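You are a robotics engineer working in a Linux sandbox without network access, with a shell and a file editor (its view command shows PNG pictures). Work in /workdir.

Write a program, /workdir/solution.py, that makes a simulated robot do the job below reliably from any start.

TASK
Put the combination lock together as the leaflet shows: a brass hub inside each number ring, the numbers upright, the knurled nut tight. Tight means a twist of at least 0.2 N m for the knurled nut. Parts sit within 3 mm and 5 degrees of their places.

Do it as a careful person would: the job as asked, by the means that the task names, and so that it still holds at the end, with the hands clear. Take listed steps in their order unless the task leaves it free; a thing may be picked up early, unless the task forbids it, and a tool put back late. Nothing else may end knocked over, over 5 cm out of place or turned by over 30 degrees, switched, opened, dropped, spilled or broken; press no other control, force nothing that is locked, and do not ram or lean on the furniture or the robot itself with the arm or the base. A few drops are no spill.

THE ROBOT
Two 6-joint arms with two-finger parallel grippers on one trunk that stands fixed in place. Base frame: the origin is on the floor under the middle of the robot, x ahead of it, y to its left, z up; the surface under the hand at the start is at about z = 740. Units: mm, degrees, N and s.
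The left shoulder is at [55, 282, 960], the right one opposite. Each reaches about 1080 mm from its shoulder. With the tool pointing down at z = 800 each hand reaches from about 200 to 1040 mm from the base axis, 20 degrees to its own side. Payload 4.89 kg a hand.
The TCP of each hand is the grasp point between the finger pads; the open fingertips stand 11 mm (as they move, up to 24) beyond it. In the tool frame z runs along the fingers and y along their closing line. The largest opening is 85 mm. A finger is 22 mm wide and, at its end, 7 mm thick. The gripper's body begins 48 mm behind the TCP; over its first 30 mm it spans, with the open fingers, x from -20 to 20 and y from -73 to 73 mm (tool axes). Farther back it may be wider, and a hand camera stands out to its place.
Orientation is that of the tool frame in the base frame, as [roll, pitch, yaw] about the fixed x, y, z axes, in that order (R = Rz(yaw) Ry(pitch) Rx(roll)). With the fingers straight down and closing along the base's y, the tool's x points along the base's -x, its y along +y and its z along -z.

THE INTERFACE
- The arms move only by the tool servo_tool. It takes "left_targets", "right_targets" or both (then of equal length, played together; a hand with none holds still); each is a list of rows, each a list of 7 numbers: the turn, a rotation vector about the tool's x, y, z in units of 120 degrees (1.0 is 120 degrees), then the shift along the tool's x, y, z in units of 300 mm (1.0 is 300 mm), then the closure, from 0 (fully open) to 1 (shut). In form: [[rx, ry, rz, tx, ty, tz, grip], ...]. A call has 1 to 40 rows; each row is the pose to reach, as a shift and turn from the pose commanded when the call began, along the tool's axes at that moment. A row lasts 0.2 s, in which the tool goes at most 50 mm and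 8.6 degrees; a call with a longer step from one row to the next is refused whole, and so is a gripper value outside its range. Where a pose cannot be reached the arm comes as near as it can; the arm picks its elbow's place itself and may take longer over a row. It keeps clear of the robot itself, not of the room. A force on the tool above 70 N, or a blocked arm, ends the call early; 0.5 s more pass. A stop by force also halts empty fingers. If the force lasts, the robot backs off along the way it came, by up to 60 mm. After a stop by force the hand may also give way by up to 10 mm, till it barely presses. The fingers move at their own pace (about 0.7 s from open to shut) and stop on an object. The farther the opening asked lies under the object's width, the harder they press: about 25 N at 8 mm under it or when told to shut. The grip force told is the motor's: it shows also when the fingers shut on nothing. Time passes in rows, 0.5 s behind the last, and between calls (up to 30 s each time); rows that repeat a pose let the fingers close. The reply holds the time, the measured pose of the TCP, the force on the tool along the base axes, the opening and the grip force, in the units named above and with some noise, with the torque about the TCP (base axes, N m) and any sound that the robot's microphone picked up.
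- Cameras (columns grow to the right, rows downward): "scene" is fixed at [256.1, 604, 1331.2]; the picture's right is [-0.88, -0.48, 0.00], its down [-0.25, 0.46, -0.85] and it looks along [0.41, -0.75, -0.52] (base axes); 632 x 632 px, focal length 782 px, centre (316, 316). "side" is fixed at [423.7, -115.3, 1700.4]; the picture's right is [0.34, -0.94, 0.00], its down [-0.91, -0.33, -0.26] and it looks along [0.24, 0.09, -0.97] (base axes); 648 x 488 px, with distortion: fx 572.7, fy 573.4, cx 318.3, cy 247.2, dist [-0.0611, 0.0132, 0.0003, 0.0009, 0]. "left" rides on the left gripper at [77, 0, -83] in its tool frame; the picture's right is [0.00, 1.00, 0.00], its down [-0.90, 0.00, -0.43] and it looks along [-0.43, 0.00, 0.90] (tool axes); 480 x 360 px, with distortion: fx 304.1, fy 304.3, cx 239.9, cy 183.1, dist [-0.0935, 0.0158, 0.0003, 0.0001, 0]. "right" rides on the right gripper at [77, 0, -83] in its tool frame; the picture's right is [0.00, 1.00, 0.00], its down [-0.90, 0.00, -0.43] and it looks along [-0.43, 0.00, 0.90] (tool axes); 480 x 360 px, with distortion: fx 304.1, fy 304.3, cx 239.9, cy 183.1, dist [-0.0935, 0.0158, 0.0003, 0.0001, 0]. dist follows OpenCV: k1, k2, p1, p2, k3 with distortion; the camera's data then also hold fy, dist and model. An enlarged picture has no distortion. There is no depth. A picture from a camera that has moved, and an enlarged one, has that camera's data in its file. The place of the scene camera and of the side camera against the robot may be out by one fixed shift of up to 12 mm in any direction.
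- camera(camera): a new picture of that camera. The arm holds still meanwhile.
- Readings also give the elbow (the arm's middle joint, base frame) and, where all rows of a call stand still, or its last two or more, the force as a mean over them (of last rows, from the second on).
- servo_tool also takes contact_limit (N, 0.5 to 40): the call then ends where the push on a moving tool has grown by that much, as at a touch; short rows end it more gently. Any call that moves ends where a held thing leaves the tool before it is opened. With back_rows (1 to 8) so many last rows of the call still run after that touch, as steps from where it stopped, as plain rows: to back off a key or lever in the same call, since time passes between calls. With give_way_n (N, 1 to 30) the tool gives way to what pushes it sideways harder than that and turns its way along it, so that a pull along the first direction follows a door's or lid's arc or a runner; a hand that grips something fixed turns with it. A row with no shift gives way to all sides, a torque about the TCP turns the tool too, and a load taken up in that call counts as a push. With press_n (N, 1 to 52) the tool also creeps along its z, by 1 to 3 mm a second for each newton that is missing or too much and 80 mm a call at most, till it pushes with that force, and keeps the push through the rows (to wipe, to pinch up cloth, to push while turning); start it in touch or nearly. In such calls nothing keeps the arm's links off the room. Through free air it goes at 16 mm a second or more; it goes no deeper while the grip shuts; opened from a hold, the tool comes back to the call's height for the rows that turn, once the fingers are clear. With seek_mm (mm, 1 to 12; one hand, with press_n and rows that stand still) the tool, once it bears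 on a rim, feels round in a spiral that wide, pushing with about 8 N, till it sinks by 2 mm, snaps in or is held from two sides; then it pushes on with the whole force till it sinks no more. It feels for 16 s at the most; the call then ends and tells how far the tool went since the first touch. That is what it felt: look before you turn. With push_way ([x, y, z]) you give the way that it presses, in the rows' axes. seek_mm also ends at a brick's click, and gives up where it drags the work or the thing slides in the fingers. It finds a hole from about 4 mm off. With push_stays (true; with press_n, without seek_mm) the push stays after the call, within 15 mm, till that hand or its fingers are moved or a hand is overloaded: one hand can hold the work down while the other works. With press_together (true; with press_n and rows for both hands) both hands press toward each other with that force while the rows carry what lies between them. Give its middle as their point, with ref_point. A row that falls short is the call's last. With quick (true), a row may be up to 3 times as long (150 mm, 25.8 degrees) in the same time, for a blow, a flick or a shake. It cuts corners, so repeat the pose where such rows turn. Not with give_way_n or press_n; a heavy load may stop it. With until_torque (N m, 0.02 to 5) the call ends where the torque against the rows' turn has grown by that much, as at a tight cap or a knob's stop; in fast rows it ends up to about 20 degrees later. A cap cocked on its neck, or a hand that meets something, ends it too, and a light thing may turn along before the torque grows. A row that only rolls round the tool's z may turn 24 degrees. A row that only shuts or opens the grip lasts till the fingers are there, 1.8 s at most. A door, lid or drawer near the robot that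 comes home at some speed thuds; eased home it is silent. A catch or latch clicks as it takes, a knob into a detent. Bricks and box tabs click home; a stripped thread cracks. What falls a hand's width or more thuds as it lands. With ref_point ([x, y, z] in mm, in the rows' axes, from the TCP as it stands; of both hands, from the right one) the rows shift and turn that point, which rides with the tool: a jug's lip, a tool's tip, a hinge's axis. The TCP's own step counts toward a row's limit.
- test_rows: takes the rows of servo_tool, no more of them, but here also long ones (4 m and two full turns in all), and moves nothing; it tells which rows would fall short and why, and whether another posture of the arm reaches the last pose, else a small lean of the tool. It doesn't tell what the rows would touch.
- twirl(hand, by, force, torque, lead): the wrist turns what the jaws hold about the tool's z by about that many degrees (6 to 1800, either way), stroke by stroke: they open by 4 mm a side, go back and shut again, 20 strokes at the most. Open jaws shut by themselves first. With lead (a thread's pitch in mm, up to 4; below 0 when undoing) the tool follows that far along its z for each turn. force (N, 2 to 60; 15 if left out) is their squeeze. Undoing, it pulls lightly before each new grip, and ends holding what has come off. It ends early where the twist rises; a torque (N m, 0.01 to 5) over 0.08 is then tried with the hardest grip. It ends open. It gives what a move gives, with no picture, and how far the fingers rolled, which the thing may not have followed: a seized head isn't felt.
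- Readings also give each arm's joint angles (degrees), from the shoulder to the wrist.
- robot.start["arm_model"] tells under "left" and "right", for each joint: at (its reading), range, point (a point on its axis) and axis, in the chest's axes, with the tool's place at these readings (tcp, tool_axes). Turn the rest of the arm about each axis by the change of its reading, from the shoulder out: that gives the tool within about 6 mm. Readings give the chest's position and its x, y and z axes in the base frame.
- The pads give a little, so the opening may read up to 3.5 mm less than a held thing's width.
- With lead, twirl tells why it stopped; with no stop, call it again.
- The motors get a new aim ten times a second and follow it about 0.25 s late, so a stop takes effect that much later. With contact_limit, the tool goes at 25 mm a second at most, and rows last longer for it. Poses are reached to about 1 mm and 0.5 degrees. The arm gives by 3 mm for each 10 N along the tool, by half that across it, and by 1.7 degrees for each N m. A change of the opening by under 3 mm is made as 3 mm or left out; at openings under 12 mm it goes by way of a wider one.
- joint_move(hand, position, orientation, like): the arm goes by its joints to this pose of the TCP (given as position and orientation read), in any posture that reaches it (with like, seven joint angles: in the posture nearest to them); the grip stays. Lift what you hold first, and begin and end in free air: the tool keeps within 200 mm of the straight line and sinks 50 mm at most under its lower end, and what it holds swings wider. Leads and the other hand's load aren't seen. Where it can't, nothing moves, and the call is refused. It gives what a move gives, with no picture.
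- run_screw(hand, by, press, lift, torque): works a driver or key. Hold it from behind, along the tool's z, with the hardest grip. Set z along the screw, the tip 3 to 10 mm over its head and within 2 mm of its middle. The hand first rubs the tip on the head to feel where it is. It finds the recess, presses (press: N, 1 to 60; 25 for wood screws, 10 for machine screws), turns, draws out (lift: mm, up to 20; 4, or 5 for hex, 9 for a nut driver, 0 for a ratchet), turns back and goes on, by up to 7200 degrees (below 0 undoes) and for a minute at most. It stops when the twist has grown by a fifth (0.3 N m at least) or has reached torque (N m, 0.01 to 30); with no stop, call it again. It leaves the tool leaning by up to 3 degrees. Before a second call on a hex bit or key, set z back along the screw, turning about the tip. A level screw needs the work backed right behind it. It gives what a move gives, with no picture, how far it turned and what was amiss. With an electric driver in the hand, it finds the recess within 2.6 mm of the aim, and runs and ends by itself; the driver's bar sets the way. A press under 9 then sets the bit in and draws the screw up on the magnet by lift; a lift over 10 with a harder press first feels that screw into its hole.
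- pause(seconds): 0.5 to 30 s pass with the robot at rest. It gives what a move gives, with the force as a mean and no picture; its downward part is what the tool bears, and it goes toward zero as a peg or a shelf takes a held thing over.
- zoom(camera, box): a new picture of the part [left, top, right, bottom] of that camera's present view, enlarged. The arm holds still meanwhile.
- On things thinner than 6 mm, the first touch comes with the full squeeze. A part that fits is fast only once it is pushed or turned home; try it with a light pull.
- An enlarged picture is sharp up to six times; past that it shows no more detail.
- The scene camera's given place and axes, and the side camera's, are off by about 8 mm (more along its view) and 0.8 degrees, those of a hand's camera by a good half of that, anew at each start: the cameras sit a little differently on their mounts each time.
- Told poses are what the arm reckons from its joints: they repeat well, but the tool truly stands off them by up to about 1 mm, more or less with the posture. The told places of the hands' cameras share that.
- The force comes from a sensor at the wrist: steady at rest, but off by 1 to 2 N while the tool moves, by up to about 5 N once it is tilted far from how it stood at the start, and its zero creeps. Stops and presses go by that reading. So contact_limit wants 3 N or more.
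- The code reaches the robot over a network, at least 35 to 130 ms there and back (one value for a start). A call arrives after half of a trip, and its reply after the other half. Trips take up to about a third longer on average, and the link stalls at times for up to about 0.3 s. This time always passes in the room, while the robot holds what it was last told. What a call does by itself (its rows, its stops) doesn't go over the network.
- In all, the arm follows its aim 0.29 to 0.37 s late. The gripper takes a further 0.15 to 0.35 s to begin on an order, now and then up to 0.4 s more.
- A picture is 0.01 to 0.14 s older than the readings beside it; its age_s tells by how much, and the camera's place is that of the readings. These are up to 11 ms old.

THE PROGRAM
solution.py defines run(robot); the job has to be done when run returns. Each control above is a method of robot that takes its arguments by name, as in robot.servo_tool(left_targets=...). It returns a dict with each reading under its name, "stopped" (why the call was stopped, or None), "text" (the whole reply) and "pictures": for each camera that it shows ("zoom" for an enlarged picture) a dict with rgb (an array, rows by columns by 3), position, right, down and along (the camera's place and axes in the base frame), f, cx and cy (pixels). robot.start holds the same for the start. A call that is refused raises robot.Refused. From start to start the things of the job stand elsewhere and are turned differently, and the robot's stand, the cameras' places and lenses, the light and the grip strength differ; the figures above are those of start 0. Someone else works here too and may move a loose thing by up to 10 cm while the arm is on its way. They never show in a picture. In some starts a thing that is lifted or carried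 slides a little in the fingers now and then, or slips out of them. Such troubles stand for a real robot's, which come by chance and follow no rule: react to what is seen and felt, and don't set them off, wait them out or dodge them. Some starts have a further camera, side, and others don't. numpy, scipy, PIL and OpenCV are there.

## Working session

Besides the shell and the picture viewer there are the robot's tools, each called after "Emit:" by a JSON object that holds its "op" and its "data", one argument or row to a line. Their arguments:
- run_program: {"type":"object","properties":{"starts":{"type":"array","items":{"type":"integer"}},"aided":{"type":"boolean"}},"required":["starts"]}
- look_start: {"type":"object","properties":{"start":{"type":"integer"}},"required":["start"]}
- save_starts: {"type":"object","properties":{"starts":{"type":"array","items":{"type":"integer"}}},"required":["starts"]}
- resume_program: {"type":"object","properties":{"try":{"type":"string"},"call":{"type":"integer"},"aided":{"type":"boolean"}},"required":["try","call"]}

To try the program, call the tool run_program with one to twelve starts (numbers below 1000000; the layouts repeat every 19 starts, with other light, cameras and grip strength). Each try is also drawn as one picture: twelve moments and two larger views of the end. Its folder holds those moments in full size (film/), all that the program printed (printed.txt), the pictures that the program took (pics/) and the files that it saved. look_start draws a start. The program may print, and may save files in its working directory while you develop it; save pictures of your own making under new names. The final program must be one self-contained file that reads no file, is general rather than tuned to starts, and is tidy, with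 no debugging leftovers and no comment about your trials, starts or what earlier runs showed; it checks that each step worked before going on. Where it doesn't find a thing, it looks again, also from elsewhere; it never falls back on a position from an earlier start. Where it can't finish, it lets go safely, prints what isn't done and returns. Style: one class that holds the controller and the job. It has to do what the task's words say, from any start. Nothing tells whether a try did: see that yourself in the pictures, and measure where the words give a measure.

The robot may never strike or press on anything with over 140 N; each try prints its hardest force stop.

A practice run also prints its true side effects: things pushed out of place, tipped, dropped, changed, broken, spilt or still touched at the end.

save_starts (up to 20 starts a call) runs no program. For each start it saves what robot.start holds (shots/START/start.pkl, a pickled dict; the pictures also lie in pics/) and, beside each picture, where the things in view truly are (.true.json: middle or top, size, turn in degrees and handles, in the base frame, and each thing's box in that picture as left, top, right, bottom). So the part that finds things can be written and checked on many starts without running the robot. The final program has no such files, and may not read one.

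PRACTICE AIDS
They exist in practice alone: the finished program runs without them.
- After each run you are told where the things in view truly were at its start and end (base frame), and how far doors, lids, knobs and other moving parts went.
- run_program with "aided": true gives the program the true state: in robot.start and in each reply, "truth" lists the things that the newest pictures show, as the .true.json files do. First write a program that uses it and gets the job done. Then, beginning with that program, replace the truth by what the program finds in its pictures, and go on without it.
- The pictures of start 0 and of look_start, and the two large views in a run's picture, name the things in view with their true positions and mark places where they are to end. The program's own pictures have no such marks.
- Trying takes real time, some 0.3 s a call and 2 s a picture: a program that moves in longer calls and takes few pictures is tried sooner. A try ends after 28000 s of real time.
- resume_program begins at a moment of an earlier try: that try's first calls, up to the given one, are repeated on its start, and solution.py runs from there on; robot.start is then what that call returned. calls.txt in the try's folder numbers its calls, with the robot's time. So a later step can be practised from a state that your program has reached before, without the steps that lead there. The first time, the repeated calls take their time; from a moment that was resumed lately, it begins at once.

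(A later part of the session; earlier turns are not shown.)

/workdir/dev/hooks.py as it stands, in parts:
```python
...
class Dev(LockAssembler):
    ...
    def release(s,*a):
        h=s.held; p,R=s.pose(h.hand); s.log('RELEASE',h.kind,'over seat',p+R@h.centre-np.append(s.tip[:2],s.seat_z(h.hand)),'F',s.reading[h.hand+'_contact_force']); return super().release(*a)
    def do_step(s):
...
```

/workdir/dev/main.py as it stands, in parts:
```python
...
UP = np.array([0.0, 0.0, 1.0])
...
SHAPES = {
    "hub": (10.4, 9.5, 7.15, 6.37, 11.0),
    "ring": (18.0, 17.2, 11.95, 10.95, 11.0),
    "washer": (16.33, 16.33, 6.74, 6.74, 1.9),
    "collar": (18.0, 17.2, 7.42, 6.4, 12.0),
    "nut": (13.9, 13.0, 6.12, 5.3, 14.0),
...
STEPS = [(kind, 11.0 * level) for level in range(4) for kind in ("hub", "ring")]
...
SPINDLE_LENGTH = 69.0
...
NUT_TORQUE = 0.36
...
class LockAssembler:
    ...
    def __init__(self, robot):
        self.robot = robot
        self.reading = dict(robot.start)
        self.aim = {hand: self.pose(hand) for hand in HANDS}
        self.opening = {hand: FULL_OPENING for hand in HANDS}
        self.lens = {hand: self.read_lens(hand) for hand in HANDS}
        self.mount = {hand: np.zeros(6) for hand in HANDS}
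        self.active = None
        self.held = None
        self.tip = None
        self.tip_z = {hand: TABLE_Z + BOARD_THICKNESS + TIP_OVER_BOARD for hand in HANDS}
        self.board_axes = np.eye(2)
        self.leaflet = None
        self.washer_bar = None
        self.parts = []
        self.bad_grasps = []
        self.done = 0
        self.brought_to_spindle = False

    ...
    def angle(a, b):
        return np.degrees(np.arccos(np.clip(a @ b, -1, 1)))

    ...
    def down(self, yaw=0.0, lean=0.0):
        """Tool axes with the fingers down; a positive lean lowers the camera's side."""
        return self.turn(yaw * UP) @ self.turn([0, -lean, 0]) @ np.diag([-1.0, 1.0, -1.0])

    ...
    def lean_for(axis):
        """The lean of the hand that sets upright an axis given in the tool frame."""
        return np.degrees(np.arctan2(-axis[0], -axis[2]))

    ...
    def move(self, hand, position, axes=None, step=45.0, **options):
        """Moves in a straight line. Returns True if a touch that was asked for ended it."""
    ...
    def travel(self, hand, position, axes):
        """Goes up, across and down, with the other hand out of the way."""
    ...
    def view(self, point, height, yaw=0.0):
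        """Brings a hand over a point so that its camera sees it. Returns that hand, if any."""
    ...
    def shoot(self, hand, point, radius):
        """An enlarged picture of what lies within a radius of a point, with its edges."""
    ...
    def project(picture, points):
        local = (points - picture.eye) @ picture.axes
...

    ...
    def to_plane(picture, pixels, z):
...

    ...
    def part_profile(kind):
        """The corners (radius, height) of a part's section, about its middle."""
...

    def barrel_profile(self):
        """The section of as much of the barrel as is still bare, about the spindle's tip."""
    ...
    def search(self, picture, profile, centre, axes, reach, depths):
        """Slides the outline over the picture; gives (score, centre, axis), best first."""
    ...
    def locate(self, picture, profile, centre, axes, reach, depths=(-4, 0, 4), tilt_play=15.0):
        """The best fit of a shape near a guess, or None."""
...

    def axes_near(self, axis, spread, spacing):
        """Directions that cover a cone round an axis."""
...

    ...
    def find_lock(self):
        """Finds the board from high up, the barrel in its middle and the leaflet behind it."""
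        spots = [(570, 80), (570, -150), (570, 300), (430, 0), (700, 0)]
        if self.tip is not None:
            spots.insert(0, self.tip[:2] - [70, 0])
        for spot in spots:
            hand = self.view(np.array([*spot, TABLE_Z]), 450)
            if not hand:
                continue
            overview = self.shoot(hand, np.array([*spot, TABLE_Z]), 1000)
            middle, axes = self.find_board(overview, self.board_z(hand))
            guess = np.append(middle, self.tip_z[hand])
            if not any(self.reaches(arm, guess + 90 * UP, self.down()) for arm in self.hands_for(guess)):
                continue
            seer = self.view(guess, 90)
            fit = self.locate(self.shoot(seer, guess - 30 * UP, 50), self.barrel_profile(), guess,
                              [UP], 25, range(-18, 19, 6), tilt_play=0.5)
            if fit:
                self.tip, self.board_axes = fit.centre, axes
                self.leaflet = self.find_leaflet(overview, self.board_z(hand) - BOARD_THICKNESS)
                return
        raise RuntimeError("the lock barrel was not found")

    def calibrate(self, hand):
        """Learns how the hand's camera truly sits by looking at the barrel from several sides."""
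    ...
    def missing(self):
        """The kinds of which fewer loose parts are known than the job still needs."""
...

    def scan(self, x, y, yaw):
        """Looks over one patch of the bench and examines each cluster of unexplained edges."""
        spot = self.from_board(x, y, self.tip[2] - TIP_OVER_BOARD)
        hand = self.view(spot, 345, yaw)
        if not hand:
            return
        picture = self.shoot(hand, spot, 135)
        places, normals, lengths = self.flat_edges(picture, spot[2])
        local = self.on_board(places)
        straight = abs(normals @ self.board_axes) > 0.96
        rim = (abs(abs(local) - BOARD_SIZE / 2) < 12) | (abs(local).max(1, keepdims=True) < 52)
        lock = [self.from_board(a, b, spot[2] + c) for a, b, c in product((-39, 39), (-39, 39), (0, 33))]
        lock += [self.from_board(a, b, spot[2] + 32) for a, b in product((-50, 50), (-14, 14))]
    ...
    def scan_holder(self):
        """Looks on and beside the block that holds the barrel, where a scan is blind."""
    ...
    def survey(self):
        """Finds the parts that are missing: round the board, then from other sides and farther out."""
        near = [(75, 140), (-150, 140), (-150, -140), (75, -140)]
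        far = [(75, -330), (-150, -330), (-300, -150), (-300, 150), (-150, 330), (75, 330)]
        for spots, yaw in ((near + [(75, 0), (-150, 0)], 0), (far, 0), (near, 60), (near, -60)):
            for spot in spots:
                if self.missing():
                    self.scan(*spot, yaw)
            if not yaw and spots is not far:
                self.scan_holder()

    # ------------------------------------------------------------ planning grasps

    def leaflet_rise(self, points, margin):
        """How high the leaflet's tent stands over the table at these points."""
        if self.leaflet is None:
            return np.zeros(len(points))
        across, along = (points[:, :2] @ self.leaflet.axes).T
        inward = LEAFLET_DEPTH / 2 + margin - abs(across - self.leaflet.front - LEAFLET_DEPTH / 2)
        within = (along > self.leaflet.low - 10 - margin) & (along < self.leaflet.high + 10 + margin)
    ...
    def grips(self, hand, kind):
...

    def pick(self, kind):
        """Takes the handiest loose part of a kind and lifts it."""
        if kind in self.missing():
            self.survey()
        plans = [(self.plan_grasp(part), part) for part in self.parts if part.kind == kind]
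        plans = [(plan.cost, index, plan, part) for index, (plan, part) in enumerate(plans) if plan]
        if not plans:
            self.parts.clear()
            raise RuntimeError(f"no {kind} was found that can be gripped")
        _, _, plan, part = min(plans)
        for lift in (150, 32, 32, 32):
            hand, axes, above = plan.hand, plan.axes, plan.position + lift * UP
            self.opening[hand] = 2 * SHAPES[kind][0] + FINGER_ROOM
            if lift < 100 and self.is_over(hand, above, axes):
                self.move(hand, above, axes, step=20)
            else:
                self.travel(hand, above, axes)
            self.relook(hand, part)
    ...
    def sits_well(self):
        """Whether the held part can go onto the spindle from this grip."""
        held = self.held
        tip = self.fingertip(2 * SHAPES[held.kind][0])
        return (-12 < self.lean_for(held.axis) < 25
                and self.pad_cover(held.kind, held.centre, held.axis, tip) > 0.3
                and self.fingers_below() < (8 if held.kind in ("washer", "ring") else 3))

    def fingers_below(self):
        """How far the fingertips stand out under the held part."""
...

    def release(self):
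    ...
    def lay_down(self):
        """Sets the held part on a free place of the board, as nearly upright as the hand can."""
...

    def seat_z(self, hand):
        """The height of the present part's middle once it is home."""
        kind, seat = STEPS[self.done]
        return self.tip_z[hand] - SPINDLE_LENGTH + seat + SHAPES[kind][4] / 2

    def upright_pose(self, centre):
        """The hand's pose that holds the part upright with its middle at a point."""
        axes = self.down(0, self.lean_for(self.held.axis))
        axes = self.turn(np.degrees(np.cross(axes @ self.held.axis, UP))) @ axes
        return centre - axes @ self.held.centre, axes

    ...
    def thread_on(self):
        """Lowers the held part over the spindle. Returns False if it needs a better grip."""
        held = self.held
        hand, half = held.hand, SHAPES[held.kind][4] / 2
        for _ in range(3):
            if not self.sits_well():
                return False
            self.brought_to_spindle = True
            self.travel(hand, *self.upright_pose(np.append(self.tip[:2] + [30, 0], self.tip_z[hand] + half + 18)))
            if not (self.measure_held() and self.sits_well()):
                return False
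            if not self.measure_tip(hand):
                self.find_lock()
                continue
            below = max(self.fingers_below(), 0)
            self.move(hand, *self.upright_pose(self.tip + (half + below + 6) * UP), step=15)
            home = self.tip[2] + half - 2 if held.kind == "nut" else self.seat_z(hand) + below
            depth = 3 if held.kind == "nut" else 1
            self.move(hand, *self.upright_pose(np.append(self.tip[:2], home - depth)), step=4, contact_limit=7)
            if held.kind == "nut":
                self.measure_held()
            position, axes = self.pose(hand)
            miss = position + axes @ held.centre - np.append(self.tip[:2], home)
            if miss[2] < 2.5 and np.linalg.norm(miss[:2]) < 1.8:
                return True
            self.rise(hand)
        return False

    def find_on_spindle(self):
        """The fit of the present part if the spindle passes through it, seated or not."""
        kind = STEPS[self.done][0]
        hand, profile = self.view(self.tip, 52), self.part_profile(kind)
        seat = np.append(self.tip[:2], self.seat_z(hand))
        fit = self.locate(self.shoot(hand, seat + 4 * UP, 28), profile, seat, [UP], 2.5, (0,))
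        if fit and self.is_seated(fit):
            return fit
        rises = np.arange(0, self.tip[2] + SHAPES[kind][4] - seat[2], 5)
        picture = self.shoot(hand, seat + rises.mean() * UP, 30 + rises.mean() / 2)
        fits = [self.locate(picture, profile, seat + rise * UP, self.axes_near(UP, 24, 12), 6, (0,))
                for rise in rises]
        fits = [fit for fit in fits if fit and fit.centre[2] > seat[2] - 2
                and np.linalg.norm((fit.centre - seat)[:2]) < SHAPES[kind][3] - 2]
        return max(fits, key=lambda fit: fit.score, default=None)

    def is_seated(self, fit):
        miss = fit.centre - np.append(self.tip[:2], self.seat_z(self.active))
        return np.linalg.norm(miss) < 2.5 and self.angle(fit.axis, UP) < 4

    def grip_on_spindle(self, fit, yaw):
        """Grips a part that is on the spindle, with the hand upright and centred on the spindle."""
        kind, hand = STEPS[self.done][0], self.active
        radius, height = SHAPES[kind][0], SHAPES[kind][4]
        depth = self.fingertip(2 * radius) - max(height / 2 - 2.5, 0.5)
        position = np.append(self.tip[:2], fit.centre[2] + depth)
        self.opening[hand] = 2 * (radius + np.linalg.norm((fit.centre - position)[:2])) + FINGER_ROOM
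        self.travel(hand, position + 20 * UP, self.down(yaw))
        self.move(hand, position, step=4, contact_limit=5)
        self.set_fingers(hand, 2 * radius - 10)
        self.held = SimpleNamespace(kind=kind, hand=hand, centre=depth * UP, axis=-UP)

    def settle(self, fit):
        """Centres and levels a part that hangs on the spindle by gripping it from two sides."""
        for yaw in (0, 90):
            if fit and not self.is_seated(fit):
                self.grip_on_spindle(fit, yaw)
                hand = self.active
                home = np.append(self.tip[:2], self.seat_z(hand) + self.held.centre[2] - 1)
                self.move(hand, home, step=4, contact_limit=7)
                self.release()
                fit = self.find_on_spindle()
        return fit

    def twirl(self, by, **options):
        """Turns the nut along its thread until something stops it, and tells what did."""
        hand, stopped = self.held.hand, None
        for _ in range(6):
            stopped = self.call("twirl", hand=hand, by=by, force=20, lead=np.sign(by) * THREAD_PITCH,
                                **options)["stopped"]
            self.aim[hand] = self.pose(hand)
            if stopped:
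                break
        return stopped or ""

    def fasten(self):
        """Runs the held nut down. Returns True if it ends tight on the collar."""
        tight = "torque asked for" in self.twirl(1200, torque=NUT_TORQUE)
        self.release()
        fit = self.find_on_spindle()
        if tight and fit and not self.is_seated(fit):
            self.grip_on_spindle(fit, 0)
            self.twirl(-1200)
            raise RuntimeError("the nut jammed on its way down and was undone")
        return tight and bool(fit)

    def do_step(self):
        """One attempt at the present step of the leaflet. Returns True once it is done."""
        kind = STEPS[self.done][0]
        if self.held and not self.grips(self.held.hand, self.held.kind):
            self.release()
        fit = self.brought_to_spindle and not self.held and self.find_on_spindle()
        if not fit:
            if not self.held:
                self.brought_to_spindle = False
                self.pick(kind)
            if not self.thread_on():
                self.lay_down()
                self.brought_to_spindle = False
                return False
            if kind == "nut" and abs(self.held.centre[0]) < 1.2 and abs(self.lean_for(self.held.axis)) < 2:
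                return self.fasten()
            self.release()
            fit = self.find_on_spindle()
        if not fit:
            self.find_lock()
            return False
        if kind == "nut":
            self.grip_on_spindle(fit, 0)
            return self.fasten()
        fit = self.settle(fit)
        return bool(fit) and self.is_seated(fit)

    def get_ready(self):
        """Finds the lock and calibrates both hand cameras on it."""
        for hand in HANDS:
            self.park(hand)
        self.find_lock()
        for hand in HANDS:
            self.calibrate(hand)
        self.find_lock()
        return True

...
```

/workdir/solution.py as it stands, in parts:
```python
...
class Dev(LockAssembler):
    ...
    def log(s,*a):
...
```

```bash
cd /workdir && python3 - <<'EOF'
s=open('dev/main.py').read()
def rep(a,b,n=1):
    global s
    assert s.count(a)==n,(s.count(a),a)
    s=s.replace(a,b)
def between(a,b,new):
    global s
    i=s.index(a); j=s.index(b,i) if b else len(s)
    s=s[:i]+new+s[j:]
s=s.replace("brought_to_spindle","maybe_on_spindle")
rep("""                and self.fingers_below() < (8 if held.kind in ("washer", "ring") else 3))""","""                and self.fingers_below() < 8)""")
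rep("""            seer = self.view(guess, 90)
            fit = self.locate(self.shoot(seer, guess - 30 * UP, 50), self.barrel_profile(), guess,
                              [UP], 25, range(-18, 19, 6), tilt_play=0.5)
            if fit:
                self.tip, self.board_axes = fit.centre, axes
""","""            picture = self.shoot(self.view(guess, 90), guess - 30 * UP, 50)
            fit = self.locate(picture, self.barrel_profile(), guess, [UP], 25, range(-18, 19, 6), tilt_play=0.5)
            if fit:
                self.tip = self.to_plane(picture, self.project(picture, fit.centre), guess[2])
                self.board_axes = axes
""")
rep("""        hand = self.view(spot, 345, yaw)
""","""        hand = self.missing() and self.view(spot, 345, yaw)
""")
between("        for spots, yaw in ((near","    # ------------------------------------------------------------ planning",'''        for x, y in near + [(75, 0), (-150, 0)]:
            self.scan(x, y, 0)
        self.scan_holder()
        for x, y in far:
            self.scan(x, y, 0)
        for yaw, (x, y) in product((60, -60), near):
            self.scan(x, y, yaw)

''')
rep("""            self.parts.clear()
            raise RuntimeError(f"no {kind} was found that can be gripped")""","""            self.parts.clear()
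            self.maybe_on_spindle = True
            raise RuntimeError(f"no {kind} was found that can be gripped")""")
rep("""            self.maybe_on_spindle = True
            self.travel(hand, *self.upright_pose(""","""            self.travel(hand, *self.upright_pose(""")
rep("""            below = max(self.fingers_below(), 0)
""","""            below = max(self.fingers_below(), 0)
            self.maybe_on_spindle = True
""")
between("    def seat_z","    def upright_pose",'''    def seat(self):
        """The middle of the present part once it is home, as the working hand reckons it."""
        kind, level = STEPS[self.done]
        return np.append(self.tip[:2], self.tip_z[self.active] - SPINDLE_LENGTH + level + SHAPES[kind][4] / 2)

''')
between("            home = self.tip[2] + half - 2","            if held.kind == \"nut\":\n                self.measure_held",'''            home = self.tip + (half - 2) * UP if held.kind == "nut" else self.seat() + below * UP
            beyond = 3 if held.kind == "nut" else 1
            self.move(hand, *self.upright_pose(home - beyond * UP), step=4, contact_limit=7)
''')
rep("""            miss = position + axes @ held.centre - np.append(self.tip[:2], home)
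""","""            miss = position + axes @ held.centre - home
""")
between("    def find_on_spindle","    def grip_on_spindle",'''    def find_on_spindle(self):
        """The fit of the present part if the spindle passes through it, seated or not."""
        kind, hand, seat = STEPS[self.done][0], self.active, self.seat()
        profile, play = self.part_profile(kind), max(SHAPES[kind][3] - 4.2, 2.2)
        rises = np.arange(0, self.tip[2] + SHAPES[kind][4] - seat[2], 5)
        for yaw, lean in ((0, 0), (50, 15), (-50, 15)):
            axes = self.down(yaw, lean)
            self.travel(hand, self.tip - 54 * axes[:, 2], axes)
            fit = self.locate(self.shoot(hand, seat + 4 * UP, 28), profile, seat, [UP], 2.5, (0,))
            if fit and self.is_seated(fit):
                return fit
            picture = self.shoot(hand, seat + rises.mean() * UP, 30 + rises.mean() / 2)
            fits = [self.locate(picture, profile, seat + rise * UP, self.axes_near(UP, 24, 12), 6, (0,))
                    for rise in rises]
            fits = [fit for fit in fits if fit and fit.score > 0.43 and fit.centre[2] > seat[2] - 2
                    and np.linalg.norm((fit.centre - seat)[:2]) < play]
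            if fits:
                return max(fits, key=lambda fit: fit.score)
        return None

    def is_seated(self, fit):
        return np.linalg.norm(fit.centre - self.seat()) < 2.5 and self.angle(fit.axis, UP) < 4

''')
rep("""        self.held = SimpleNamespace(kind=kind, hand=hand, centre=depth * UP, axis=-UP)
""","""        self.held = SimpleNamespace(kind=kind, hand=hand, centre=depth * UP, axis=-UP)
        if not self.grips(hand, kind):
            self.maybe_on_spindle = False
            raise RuntimeError(f"the fingers missed the {kind} on the spindle")
""")
between("    def settle","    def twirl",'''    def settle(self, fit):
        """Centres and levels a part that hangs on the spindle by gripping it from two sides."""
        for yaw in (0, 90):
            if fit and not self.is_seated(fit):
                self.grip_on_spindle(fit, yaw)
                self.move(self.active, self.seat() + (self.held.centre[2] - 1) * UP, step=4, contact_limit=7)
                self.release()
                fit = self.find_on_spindle()
        return bool(fit) and self.is_seated(fit)

''')
between("    def fasten","    def get_ready",'''    def fasten(self):
        """Runs the held nut down. Returns True if it ends tight on the collar."""
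        tight = "torque asked for" in self.twirl(1200, torque=NUT_TORQUE)
        self.release()
        fit = self.find_on_spindle()
        if tight and fit and not self.is_seated(fit):
            self.grip_on_spindle(fit, 0)
            self.twirl(-1200)
            raise RuntimeError("the nut jammed on its way down and was undone")
        return tight

    def do_step(self):
        """One attempt at the present step of the leaflet. Returns True once it is done."""
        kind = STEPS[self.done][0]
        if self.held and not self.grips(self.held.hand, self.held.kind):
            self.release()
        fit = self.maybe_on_spindle and not self.held and self.find_on_spindle()
        if not fit:
            self.maybe_on_spindle = False
            if not self.held:
                self.pick(kind)
            if not self.thread_on():
                self.maybe_on_spindle = False
                self.lay_down()
                return False
            if kind == "nut" and self.can_twirl():
                return self.fasten()
            self.release()
            fit = self.find_on_spindle()
            if not fit:
                return kind != "nut"  # The hand felt it reach its seat, and no picture says otherwise.
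        if kind == "nut":
            self.grip_on_spindle(fit, 0)
            return self.fasten()
        return self.settle(fit)

''')
rep("""    def twirl(self, by""",'''    def can_twirl(self):
        """Whether the held nut lies on the wrist's axis, with room for the fingers as it runs down."""
        held = self.held
        return abs(held.centre[0]) < 1.2 and abs(self.lean_for(held.axis)) < 2 and self.fingers_below() < -1

    def twirl(self, by''')
open('dev/main.py','w').write(s)
h=open('dev/hooks.py').read()
h=h.replace("p+R@h.centre-np.append(s.tip[:2],s.seat_z(h.hand))","p+R@h.centre-s.seat()")
open('dev/hooks.py','w').write(h)
EOF
grep -n "seat_z" dev/main.py dev/hooks.py; cat dev/main.py dev/hooks.py > solution.py; python3 -c "import ast;ast.parse(open('solution.py').read())"
```

```text
(no output)
```

Emit:
{"op": "run_program", "data": {
  "starts": [7,17,10,14]
}}

```text
start 7: the program ran to its end; ended at 629 s after 294 calls; force stops 0; side effects: none; picture: runs/009_start7/film.png
truly, at the start (base frame, mm): brass hub middle [900.0, -6.0, 745.0], turned 9.0 degrees; number ring middle [737.0, 129.0, 754.0], turned 87.0 degrees; brass hub middle [879.0, -81.0, 750.0], turned 38.0 degrees; number ring middle [822.0, 137.0, 754.0], turned -100.0 degrees; brass hub middle [823.0, 71.0, 754.0], turned 18.0 degrees; number ring middle [790.0, -33.0, 754.0], turned -57.0 degrees; brass hub middle [867.0, -152.0, 754.0], turned 30.0 degrees; number ring middle [711.0, 226.0, 754.0], turned 133.0 degrees; thrust washer middle [670.0, 105.0, 759.0], turned -90.0 degrees; end collar middle [565.0, -152.0, 746.0], turned 102.0 degrees; knurled nut middle [527.0, -52.0, 747.0], turned -46.0 degrees; lock barrel middle [765.0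, 30.0, 808.0], turned -90.0 degrees; lock board middle [750.0, 30.0, 757.0], turned -90.0 degrees
truly, at the end (base frame, mm): brass hub middle [750.0, 30.0, 826.0], turned 8.0 degrees; number ring middle [749.0, 31.0, 804.0], turned 86.0 degrees; brass hub middle [750.0, 30.0, 837.0], turned 21.0 degrees; number ring middle [750.0, 30.0, 815.0], turned -102.0 degrees; brass hub middle [750.0, 30.0, 804.0], turned 21.0 degrees; number ring middle [750.0, 31.0, 837.0], turned -24.0 degrees; brass hub middle [750.0, 30.0, 815.0], turned 21.0 degrees; number ring middle [749.0, 30.0, 826.0], turned 131.0 degrees; thrust washer middle [750.0, 30.0, 844.0], turned -93.0 degrees; end collar middle [750.0, 30.0, 851.0], turned 98.0 degrees; knurled nut middle [750.0, 30.0, 864.0], turned -72.0 degrees
The lock is put together and the nut is tight.

start 17: the program ran to its end; ended at 662 s after 320 calls; force stops 0; side effects: none; picture: runs/009_start17/film.png
truly, at the start (base frame, mm): brass hub middle [667.0, -44.0, 754.0], turned -153.0 degrees; number ring middle [662.0, 99.0, 754.0], turned 165.0 degrees; brass hub middle [739.0, -74.0, 745.0], turned 89.0 degrees; number ring middle [717.0, 103.0, 754.0], turned 89.0 degrees; brass hub middle [745.0, 52.0, 745.0], turned -97.0 degrees; number ring middle [598.0, -25.0, 754.0], turned 25.0 degrees; brass hub middle [732.0, -128.0, 750.0], turned 88.0 degrees; number ring middle [748.0, 168.0, 745.0], turned 5.0 degrees; thrust washer middle [520.0, 105.0, 759.0], turned -90.0 degrees; end collar middle [426.0, 190.0, 746.0], turned -40.0 degrees; knurled nut middle [436.0, -1.0, 747.0], turned 148.0 degrees; yellow t-shirt middle [673.0, -421.0, 772.0], its own corners (two of the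 hem, then the upper outer ends) [[594.0, -425.0, 741.0], [666.0, -417.0, 741.0], [722.0, -519.0, 741.0], [618.0, -344.0, 741.0]], the middle of its top edge [757.0, -443.0, 745.0], 20% lying open; lock barrel middle [615.0, 30.0, 808.0], turned -90.0 degrees; lock board middle [600.0, 30.0, 757.0], turned -90.0 degrees; lock leaflet middle [884.0, 30.0, 873.0], turned -90.0 degrees
truly, at the end (base frame, mm): brass hub middle [600.0, 30.0, 815.0], turned -157.0 degrees; number ring middle [600.0, 29.0, 804.0], turned 165.0 degrees; brass hub middle [600.0, 30.0, 826.0], turned 89.0 degrees; number ring middle [600.0, 30.0, 815.0], turned 90.0 degrees; brass hub middle [600.0, 29.0, 804.0], turned -96.0 degrees; number ring middle [601.0, 30.0, 837.0], turned 114.0 degrees; brass hub middle [600.0, 30.0, 837.0], turned 63.0 degrees; number ring middle [601.0, 30.0, 826.0], turned 7.0 degrees; thrust washer middle [600.0, 30.0, 844.0], turned -91.0 degrees; end collar middle [600.0, 30.0, 851.0], turned -40.0 degrees; knurled nut middle [600.0, 30.0, 864.0], turned 122.0 degrees; yellow t-shirt middle [673.0, -421.0, 772.0], its own corners (two of the hem, then the upper outer ends) [[594.0, -425.0, 741.0], [666.0, -417.0, 741.0], [722.0, -519.0, 741.0], [618.0, -344.0, 741.0]], the middle of its top edge [757.0, -443.0, 745.0], 20% lying open; new gear middle [540.0, -700.0, 767.0], turned -90.0 degrees; scrap tray middle [680.0, -660.0, 752.0], turned -90.0 degrees
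Trouble: the hub is no longer where it was.
The lock is put together and the nut is tight.

start 10: the program ran to its end; ended at 589 s after 288 calls; force stops 0; side effects: none; picture: runs/009_start10/film.png
truly, at the start (base frame, mm): brass hub middle [573.0, 155.0, 754.0], turned -85.0 degrees; number ring middle [561.0, 263.0, 754.0], turned -44.0 degrees; brass hub middle [700.0, -128.0, 754.0], turned 13.0 degrees; number ring middle [696.0, -15.0, 754.0], turned -174.0 degrees; brass hub middle [627.0, -93.0, 754.0], turned 89.0 degrees; number ring middle [747.0, 201.0, 745.0], turned -87.0 degrees; brass hub middle [614.0, -141.0, 754.0], turned 152.0 degrees; number ring middle [725.0, 144.0, 753.0], turned 81.0 degrees; thrust washer middle [520.0, 155.0, 759.0], turned -90.0 degrees; end collar middle [425.0, 107.0, 746.0], turned 99.0 degrees; knurled nut middle [474.0, -138.0, 753.0], turned 68.0 degrees; yellow t-shirt middle [673.0, -371.0, 772.0], its own corners (two of the hem, then the upper outer ends) [[594.0, -375.0, 741.0], [666.0, -367.0, 741.0], [722.0, -469.0, 741.0], [618.0, -294.0, 741.0]], the middle of its top edge [757.0, -393.0, 745.0], 20% lying open; lock barrel middle [615.0, 80.0, 808.0], turned -90.0 degrees; lock board middle [600.0, 80.0, 757.0], turned -90.0 degrees
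truly, at the end (base frame, mm): brass hub middle [600.0, 80.0, 837.0], turned -69.0 degrees; number ring middle [600.0, 80.0, 804.0], turned -45.0 degrees; brass hub middle [600.0, 80.0, 826.0], turned 11.0 degrees; number ring middle [600.0, 80.0, 815.0], turned -175.0 degrees; brass hub middle [600.0, 80.0, 815.0], turned 87.0 degrees; number ring middle [600.0, 80.0, 826.0], turned -99.0 degrees; brass hub middle [600.0, 80.0, 804.0], turned 156.0 degrees; number ring middle [600.0, 80.0, 837.0], turned 78.0 degrees; thrust washer middle [600.0, 80.0, 844.0], turned -92.0 degrees; end collar middle [600.0, 80.0, 851.0], turned 98.0 degrees; knurled nut middle [600.0, 80.0, 864.0], turned 36.0 degrees; new gear middle [540.0, -650.0, 767.0], turned -90.0 degrees; yellow t-shirt middle [673.0, -371.0, 772.0], its own corners (two of the hem, then the upper outer ends) [[594.0, -375.0, 741.0], [666.0, -367.0, 741.0], [722.0, -469.0, 741.0], [618.0, -294.0, 741.0]], the middle of its top edge [757.0, -393.0, 745.0], 20% lying open; scrap tray middle [680.0, -610.0, 752.0], turned -90.0 degrees
The lock is put together and the nut is tight.

start 14: the program ran to its end; ended at 585 s after 273 calls; force stops 0; side effects: none; picture: runs/009_start14/film.png
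truly, at the start (base frame, mm): brass hub middle [780.0, 184.0, 749.0], turned -74.0 degrees; number ring middle [622.0, 60.0, 754.0], turned -21.0 degrees; brass hub middle [731.0, 60.0, 754.0], turned 9.0 degrees; number ring middle [691.0, 218.0, 754.0], turned -155.0 degrees; brass hub middle [756.0, -99.0, 754.0], turned -126.0 degrees; number ring middle [727.0, 281.0, 754.0], turned 45.0 degrees; brass hub middle [792.0, 109.0, 745.0], turned -16.0 degrees; number ring middle [633.0, 358.0, 754.0], turned 2.0 degrees; thrust washer middle [570.0, 205.0, 759.0], turned -90.0 degrees; end collar middle [517.0, 83.0, 751.0], turned 16.0 degrees; knurled nut middle [476.0, 187.0, 747.0], turned -73.0 degrees; lock barrel middle [665.0, 130.0, 808.0], turned -90.0 degrees; yellow t-shirt middle [723.0, -321.0, 772.0], its own corners (two of the hem, then the upper outer ends) [[644.0, -325.0, 741.0], [716.0, -317.0, 741.0], [772.0, -419.0, 741.0], [668.0, -244.0, 741.0]], the middle of its top edge [807.0, -343.0, 745.0], 20% lying open; lock board middle [650.0, 130.0, 757.0], turned -90.0 degrees; lock leaflet middle [921.0, 168.0, 873.0], turned -91.0 degrees
truly, at the end (base frame, mm): brass hub middle [650.0, 130.0, 837.0], turned -74.0 degrees; number ring middle [651.0, 130.0, 837.0], turned 47.0 degrees; brass hub middle [650.0, 130.0, 815.0], turned 7.0 degrees; number ring middle [650.0, 131.0, 804.0], turned -160.0 degrees; brass hub middle [650.0, 130.0, 826.0], turned -130.0 degrees; number ring middle [651.0, 130.0, 815.0], turned 45.0 degrees; brass hub middle [650.0, 130.0, 804.0], turned -24.0 degrees; number ring middle [650.0, 129.0, 826.0], turned 2.0 degrees; thrust washer middle [650.0, 130.0, 844.0], turned -93.0 degrees; end collar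 middle [650.0, 130.0, 851.0], turned 13.0 degrees; knurled nut middle [650.0, 130.0, 864.0], turned -101.0 degrees; new gear middle [590.0, -600.0, 767.0], turned -90.0 degrees; yellow t-shirt middle [723.0, -321.0, 772.0], its own corners (two of the hem, then the upper outer ends) [[644.0, -325.0, 741.0], [716.0, -317.0, 741.0], [772.0, -419.0, 741.0], [668.0, -244.0, 741.0]], the middle of its top edge [807.0, -343.0, 745.0], 20% lying open; scrap tray middle [730.0, -560.0, 752.0], turned -90.0 degrees
The lock is put together and the nut is tight.
```

```bash
cd /workdir; ls runs; for d in runs/009* runs/01[0-2]*; do echo $d; head -1 $d/log.txt; tail -1 $d/log.txt | cut -c1-100; done
```

```text
002_start2
003_start2
004_start2
005_start2
006_start2
007_start2
008_start2
009_start10
009_start14
009_start17
009_start7
runs/009_start10
Fri Dec 25 21:11:14 2026
[287|585s|777] result True
runs/009_start14
Fri Dec 25 21:11:14 2026
[272|582s|770] result True
runs/009_start17
Fri Dec 25 21:11:14 2026
[319|659s|868] result True
runs/009_start7
Fri Dec 25 21:11:14 2026
[293|625s|840] result True
runs/01[0-2]*head: cannot open 'runs/01[0-2]*/log.txt' for reading: No such file or directory
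tail: cannot open 'runs/01[0-2]*/log.txt' for reading: No such file or directory
```

```bash
cd /workdir && cat > dev/summ.py <<'EOF'
import sys,re,glob,collections,numpy as np
S=collections.defaultdict(list); rel=collections.defaultdict(list)
for d in sorted(sum([glob.glob(f'/workdir/runs/{a}*') for a in sys.argv[1:]],[])):
    L=open(d+'/log.txt').read().split('\n'); name=d.split('/')[-1]
    print('##',name,L[-2][:40],'numbers',dict(collections.Counter(re.findall(r'NUMBERS (\w+)','\n'.join(L)))),'ids',len(set(re.findall(r'ID identify \w+ z(\d+)','\n'.join(L)))),
      'rolled',[int(float(x)) for x in re.findall(r'fingers rolled: ([-\d.]+)','\n'.join(L))], 'cal',[len(x) for x in [re.findall(r'locate calibrate.*s $','\n'.join(L),re.M)]])
    best={}
    for l in L:
        m=re.search(r'(?:locate|ID) (\w+) (\w+) z(\d+) .*score (\S+) (\d+) \S+ ?(REJ)?',l)
        if m and m[1]=='identify':
            k=(m[3],m[5]!='1'); best[k]=max(best.get(k,(0,'')),(float(m[4]),m[2]))
        elif m:
            if m[6]: print('   ',l[:170])
            else: S[m[1],m[2]].append((float(m[4]),name,m[3]))
        elif re.search(r'EXC|result False|FLIPPED|NONE|heard|Traceback',l): print('   ',l[:230])
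        elif 'twirl' in l and 'stopped' in l and 'torque asked' not in l: print('   ',l[:400])
        m=re.search(r'RELEASE (\w+) over seat \[(.*?)\]',l)
        if m:
            v=np.array(m[2].split(),float)
            if np.hypot(*v[:2])<10: rel[m[1]].append(v)
        m=re.search(r'HELD (\w+) True \[(.*?)\] -> \[(.*?)\] lean (\S+) -> (\S+) roll (\S+)',l)
        if m and (np.linalg.norm(np.array(m[2].split(),float)-np.array(m[3].split(),float))>1.8 or abs(float(m[4])-float(m[5]))>3 or abs(float(m[6]))>2.5): print('   ',l[:170])
    for (z,t),(sc,k) in best.items():
        if t or sc>0.6: S['identify'+'T'*t,k if sc>0.43 else 'none'].append((sc,name,z))
for k,v in sorted(S.items()):
    v.sort(); print(k,len(v),'min',v[:2] if k[1]!='none' else v[-3:],'med',v[len(v)//2][0])
for k,v in rel.items():
    v=np.array(v); print('release',k,len(v),'lat max',np.hypot(*v[:,:2].T).max().round(2),'z',v[:,2].min(),v[:,2].max())
EOF
python3 dev/summ.py 009
```

```text
## 009_start10 [287|585s|777] result True numbers {'kept': 12} ids 15 rolled [1020, 900, 263] cal [16]
    [193|292s|313] HELD hub True [-0.24 -0.   19.94] -> [-1.1   1.65 20.02] lean 0.1 -> -0.2 roll 0.0 below -1.7 gap 19.6
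    [211|317s|333] HELD ring True [-0.4  -0.   19.84] -> [-1.2   1.57 19.42] lean 12.4 -> 11.8 roll -1.7 below -0.0 gap 35.5
    [275|403s|446] locate find_on_spindle nut z95 [602.82  79.82 868.09] d [ 1.32 -0.69  4.68] tilt [-2.02 -0.49] score 0.10 1 0.1s REJ
## 009_start14 [272|582s|770] result True numbers {'kept': 12} ids 14 rolled [1070, 900, 200] cal [14]
    [26|44s|44] locate calibrate barrel z11 [647.31 124.36 872.18] d [-3.51 -5.37  4.68] tilt [-0.11  0.77] score 0.36 1 0.2s REJ
    [151|237s|264] HELD hub True [ 0.31 -0.   20.52] -> [ 0.17 -1.74 20.07] lean 0.2 -> 0.0 roll 0.1 below -1.7 gap 20.8
## 009_start17 [319|659s|868] result True numbers {'kept': 11, 'unread': 1} ids 16 rolled [1080, 900, 206] cal [16]
    [205|317s|327] result False
    [209|321s|331] locate relook hub z72 [ 597.93 -135.07  767.68] d [ 0.13 -6.41 12.96] tilt [-2.34 11.43] score 0.02 8 0.2s REJ
    [209|321s|331] EXC RuntimeError('the hub is no longer where it was') 
## 009_start7 [293|625s|840] result True numbers {'kept': 12} ids 17 rolled [1030, 900, 416] cal [14]
    [196|317s|331] result False
('calibrate', 'barrel') 60 min [(0.39, '009_start10', '11'), (0.53, '009_start17', '11')] med 0.67
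('find_lock', 'barrel') 8 min [(0.52, '009_start17', '20'), (0.53, '009_start7', '2')] med 0.57
('find_on_spindle', 'collar') 4 min [(0.72, '009_start7', '91'), (0.73, '009_start17', '97')] med 0.82
('find_on_spindle', 'hub') 16 min [(0.43, '009_start7', '53'), (0.46, '009_start10', '74')] med 0.51
('find_on_spindle', 'nut') 8 min [(0.57, '009_start7', '97'), (0.62, '009_start10', '96')] med 0.68
('find_on_spindle', 'ring') 16 min [(0.67, '009_start7', '58'), (0.67, '009_start7', '81')] med 0.76
('find_on_spindle', 'washer') 4 min [(0.53, '009_start7', '86'), (0.56, '009_start17', '92')] med 0.67
('identify', 'collar') 3 min [(0.91, '009_start17', '29'), (1.03, '009_start10', '27')] med 1.03
('identify', 'hub') 16 min [(0.65, '009_start17', '25'), (0.68, '009_start7', '37')] med 0.79
('identify', 'nut') 2 min [(0.65, '009_start17', '28'), (0.67, '009_start14', '29')] med 0.67
('identify', 'ring') 15 min [(0.64, '009_start17', '30'), (0.64, '009_start7', '22')] med 0.95
('identify', 'washer') 4 min [(0.62, '009_start17', '27'), (0.63, '009_start14', '27')] med 0.64
('identifyT', 'collar') 1 min [(0.87, '009_start14', '30')] med 0.87
('identifyT', 'hub') 3 min [(0.44, '009_start7', '38'), (0.52, '009_start14', '25')] med 0.52
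('identifyT', 'none') 15 min [(0.27, '009_start10', '32'), (0.27, '009_start7', '34'), (0.33, '009_start14', '34')] med 0.24
('identifyT', 'nut') 2 min [(0.52, '009_start10', '31'), (0.58, '009_start7', '33')] med 0.58
('identifyT', 'ring') 1 min [(0.69, '009_start10', '23')] med 0.69
('measure_held', 'collar') 4 min [(0.65, '009_start14', '85'), (0.65, '009_start7', '89')] med 0.69
('measure_held', 'hub') 16 min [(0.61, '009_start14', '40'), (0.62, '009_start7', '74')] med 0.65
('measure_held', 'nut') 8 min [(0.5, '009_start14', '90'), (0.51, '009_start10', '92')] med 0.55
('measure_held', 'ring') 16 min [(0.5, '009_start7', '79'), (0.57, '009_start14', '45')] med 0.64
('measure_held', 'washer') 4 min [(0.59, '009_start14', '80'), (0.63, '009_start17', '90')] med 0.64
('measure_tip', 'barrel') 44 min [(0.45, '009_start14', '51'), (0.46, '009_start17', '56')] med 0.53
('relook', 'collar') 8 min [(0.94, '009_start7', '88'), (0.97, '009_start10', '86')] med 0.98
('relook', 'hub') 37 min [(0.55, '009_start17', '68'), (0.56, '009_start14', '68')] med 0.77
('relook', 'nut') 8 min [(0.43, '009_start10', '90'), (0.68, '009_start17', '98')] med 0.7
('relook', 'ring') 32 min [(0.7, '009_start14', '54'), (0.7, '009_start7', '55')] med 0.87
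('relook', 'washer') 8 min [(0.66, '009_start7', '82'), (0.68, '009_start7', '83')] med 0.75
release hub 16 lat max 0.72 z 0.31 0.95
release ring 16 lat max 1.02 z -0.16 0.58
release washer 4 lat max 0.57 z 2.43 3.93
release collar 4 lat max 0.52 z -0.34 -0.14
release nut 5 lat max 1.96 z 2.67 9.72
```

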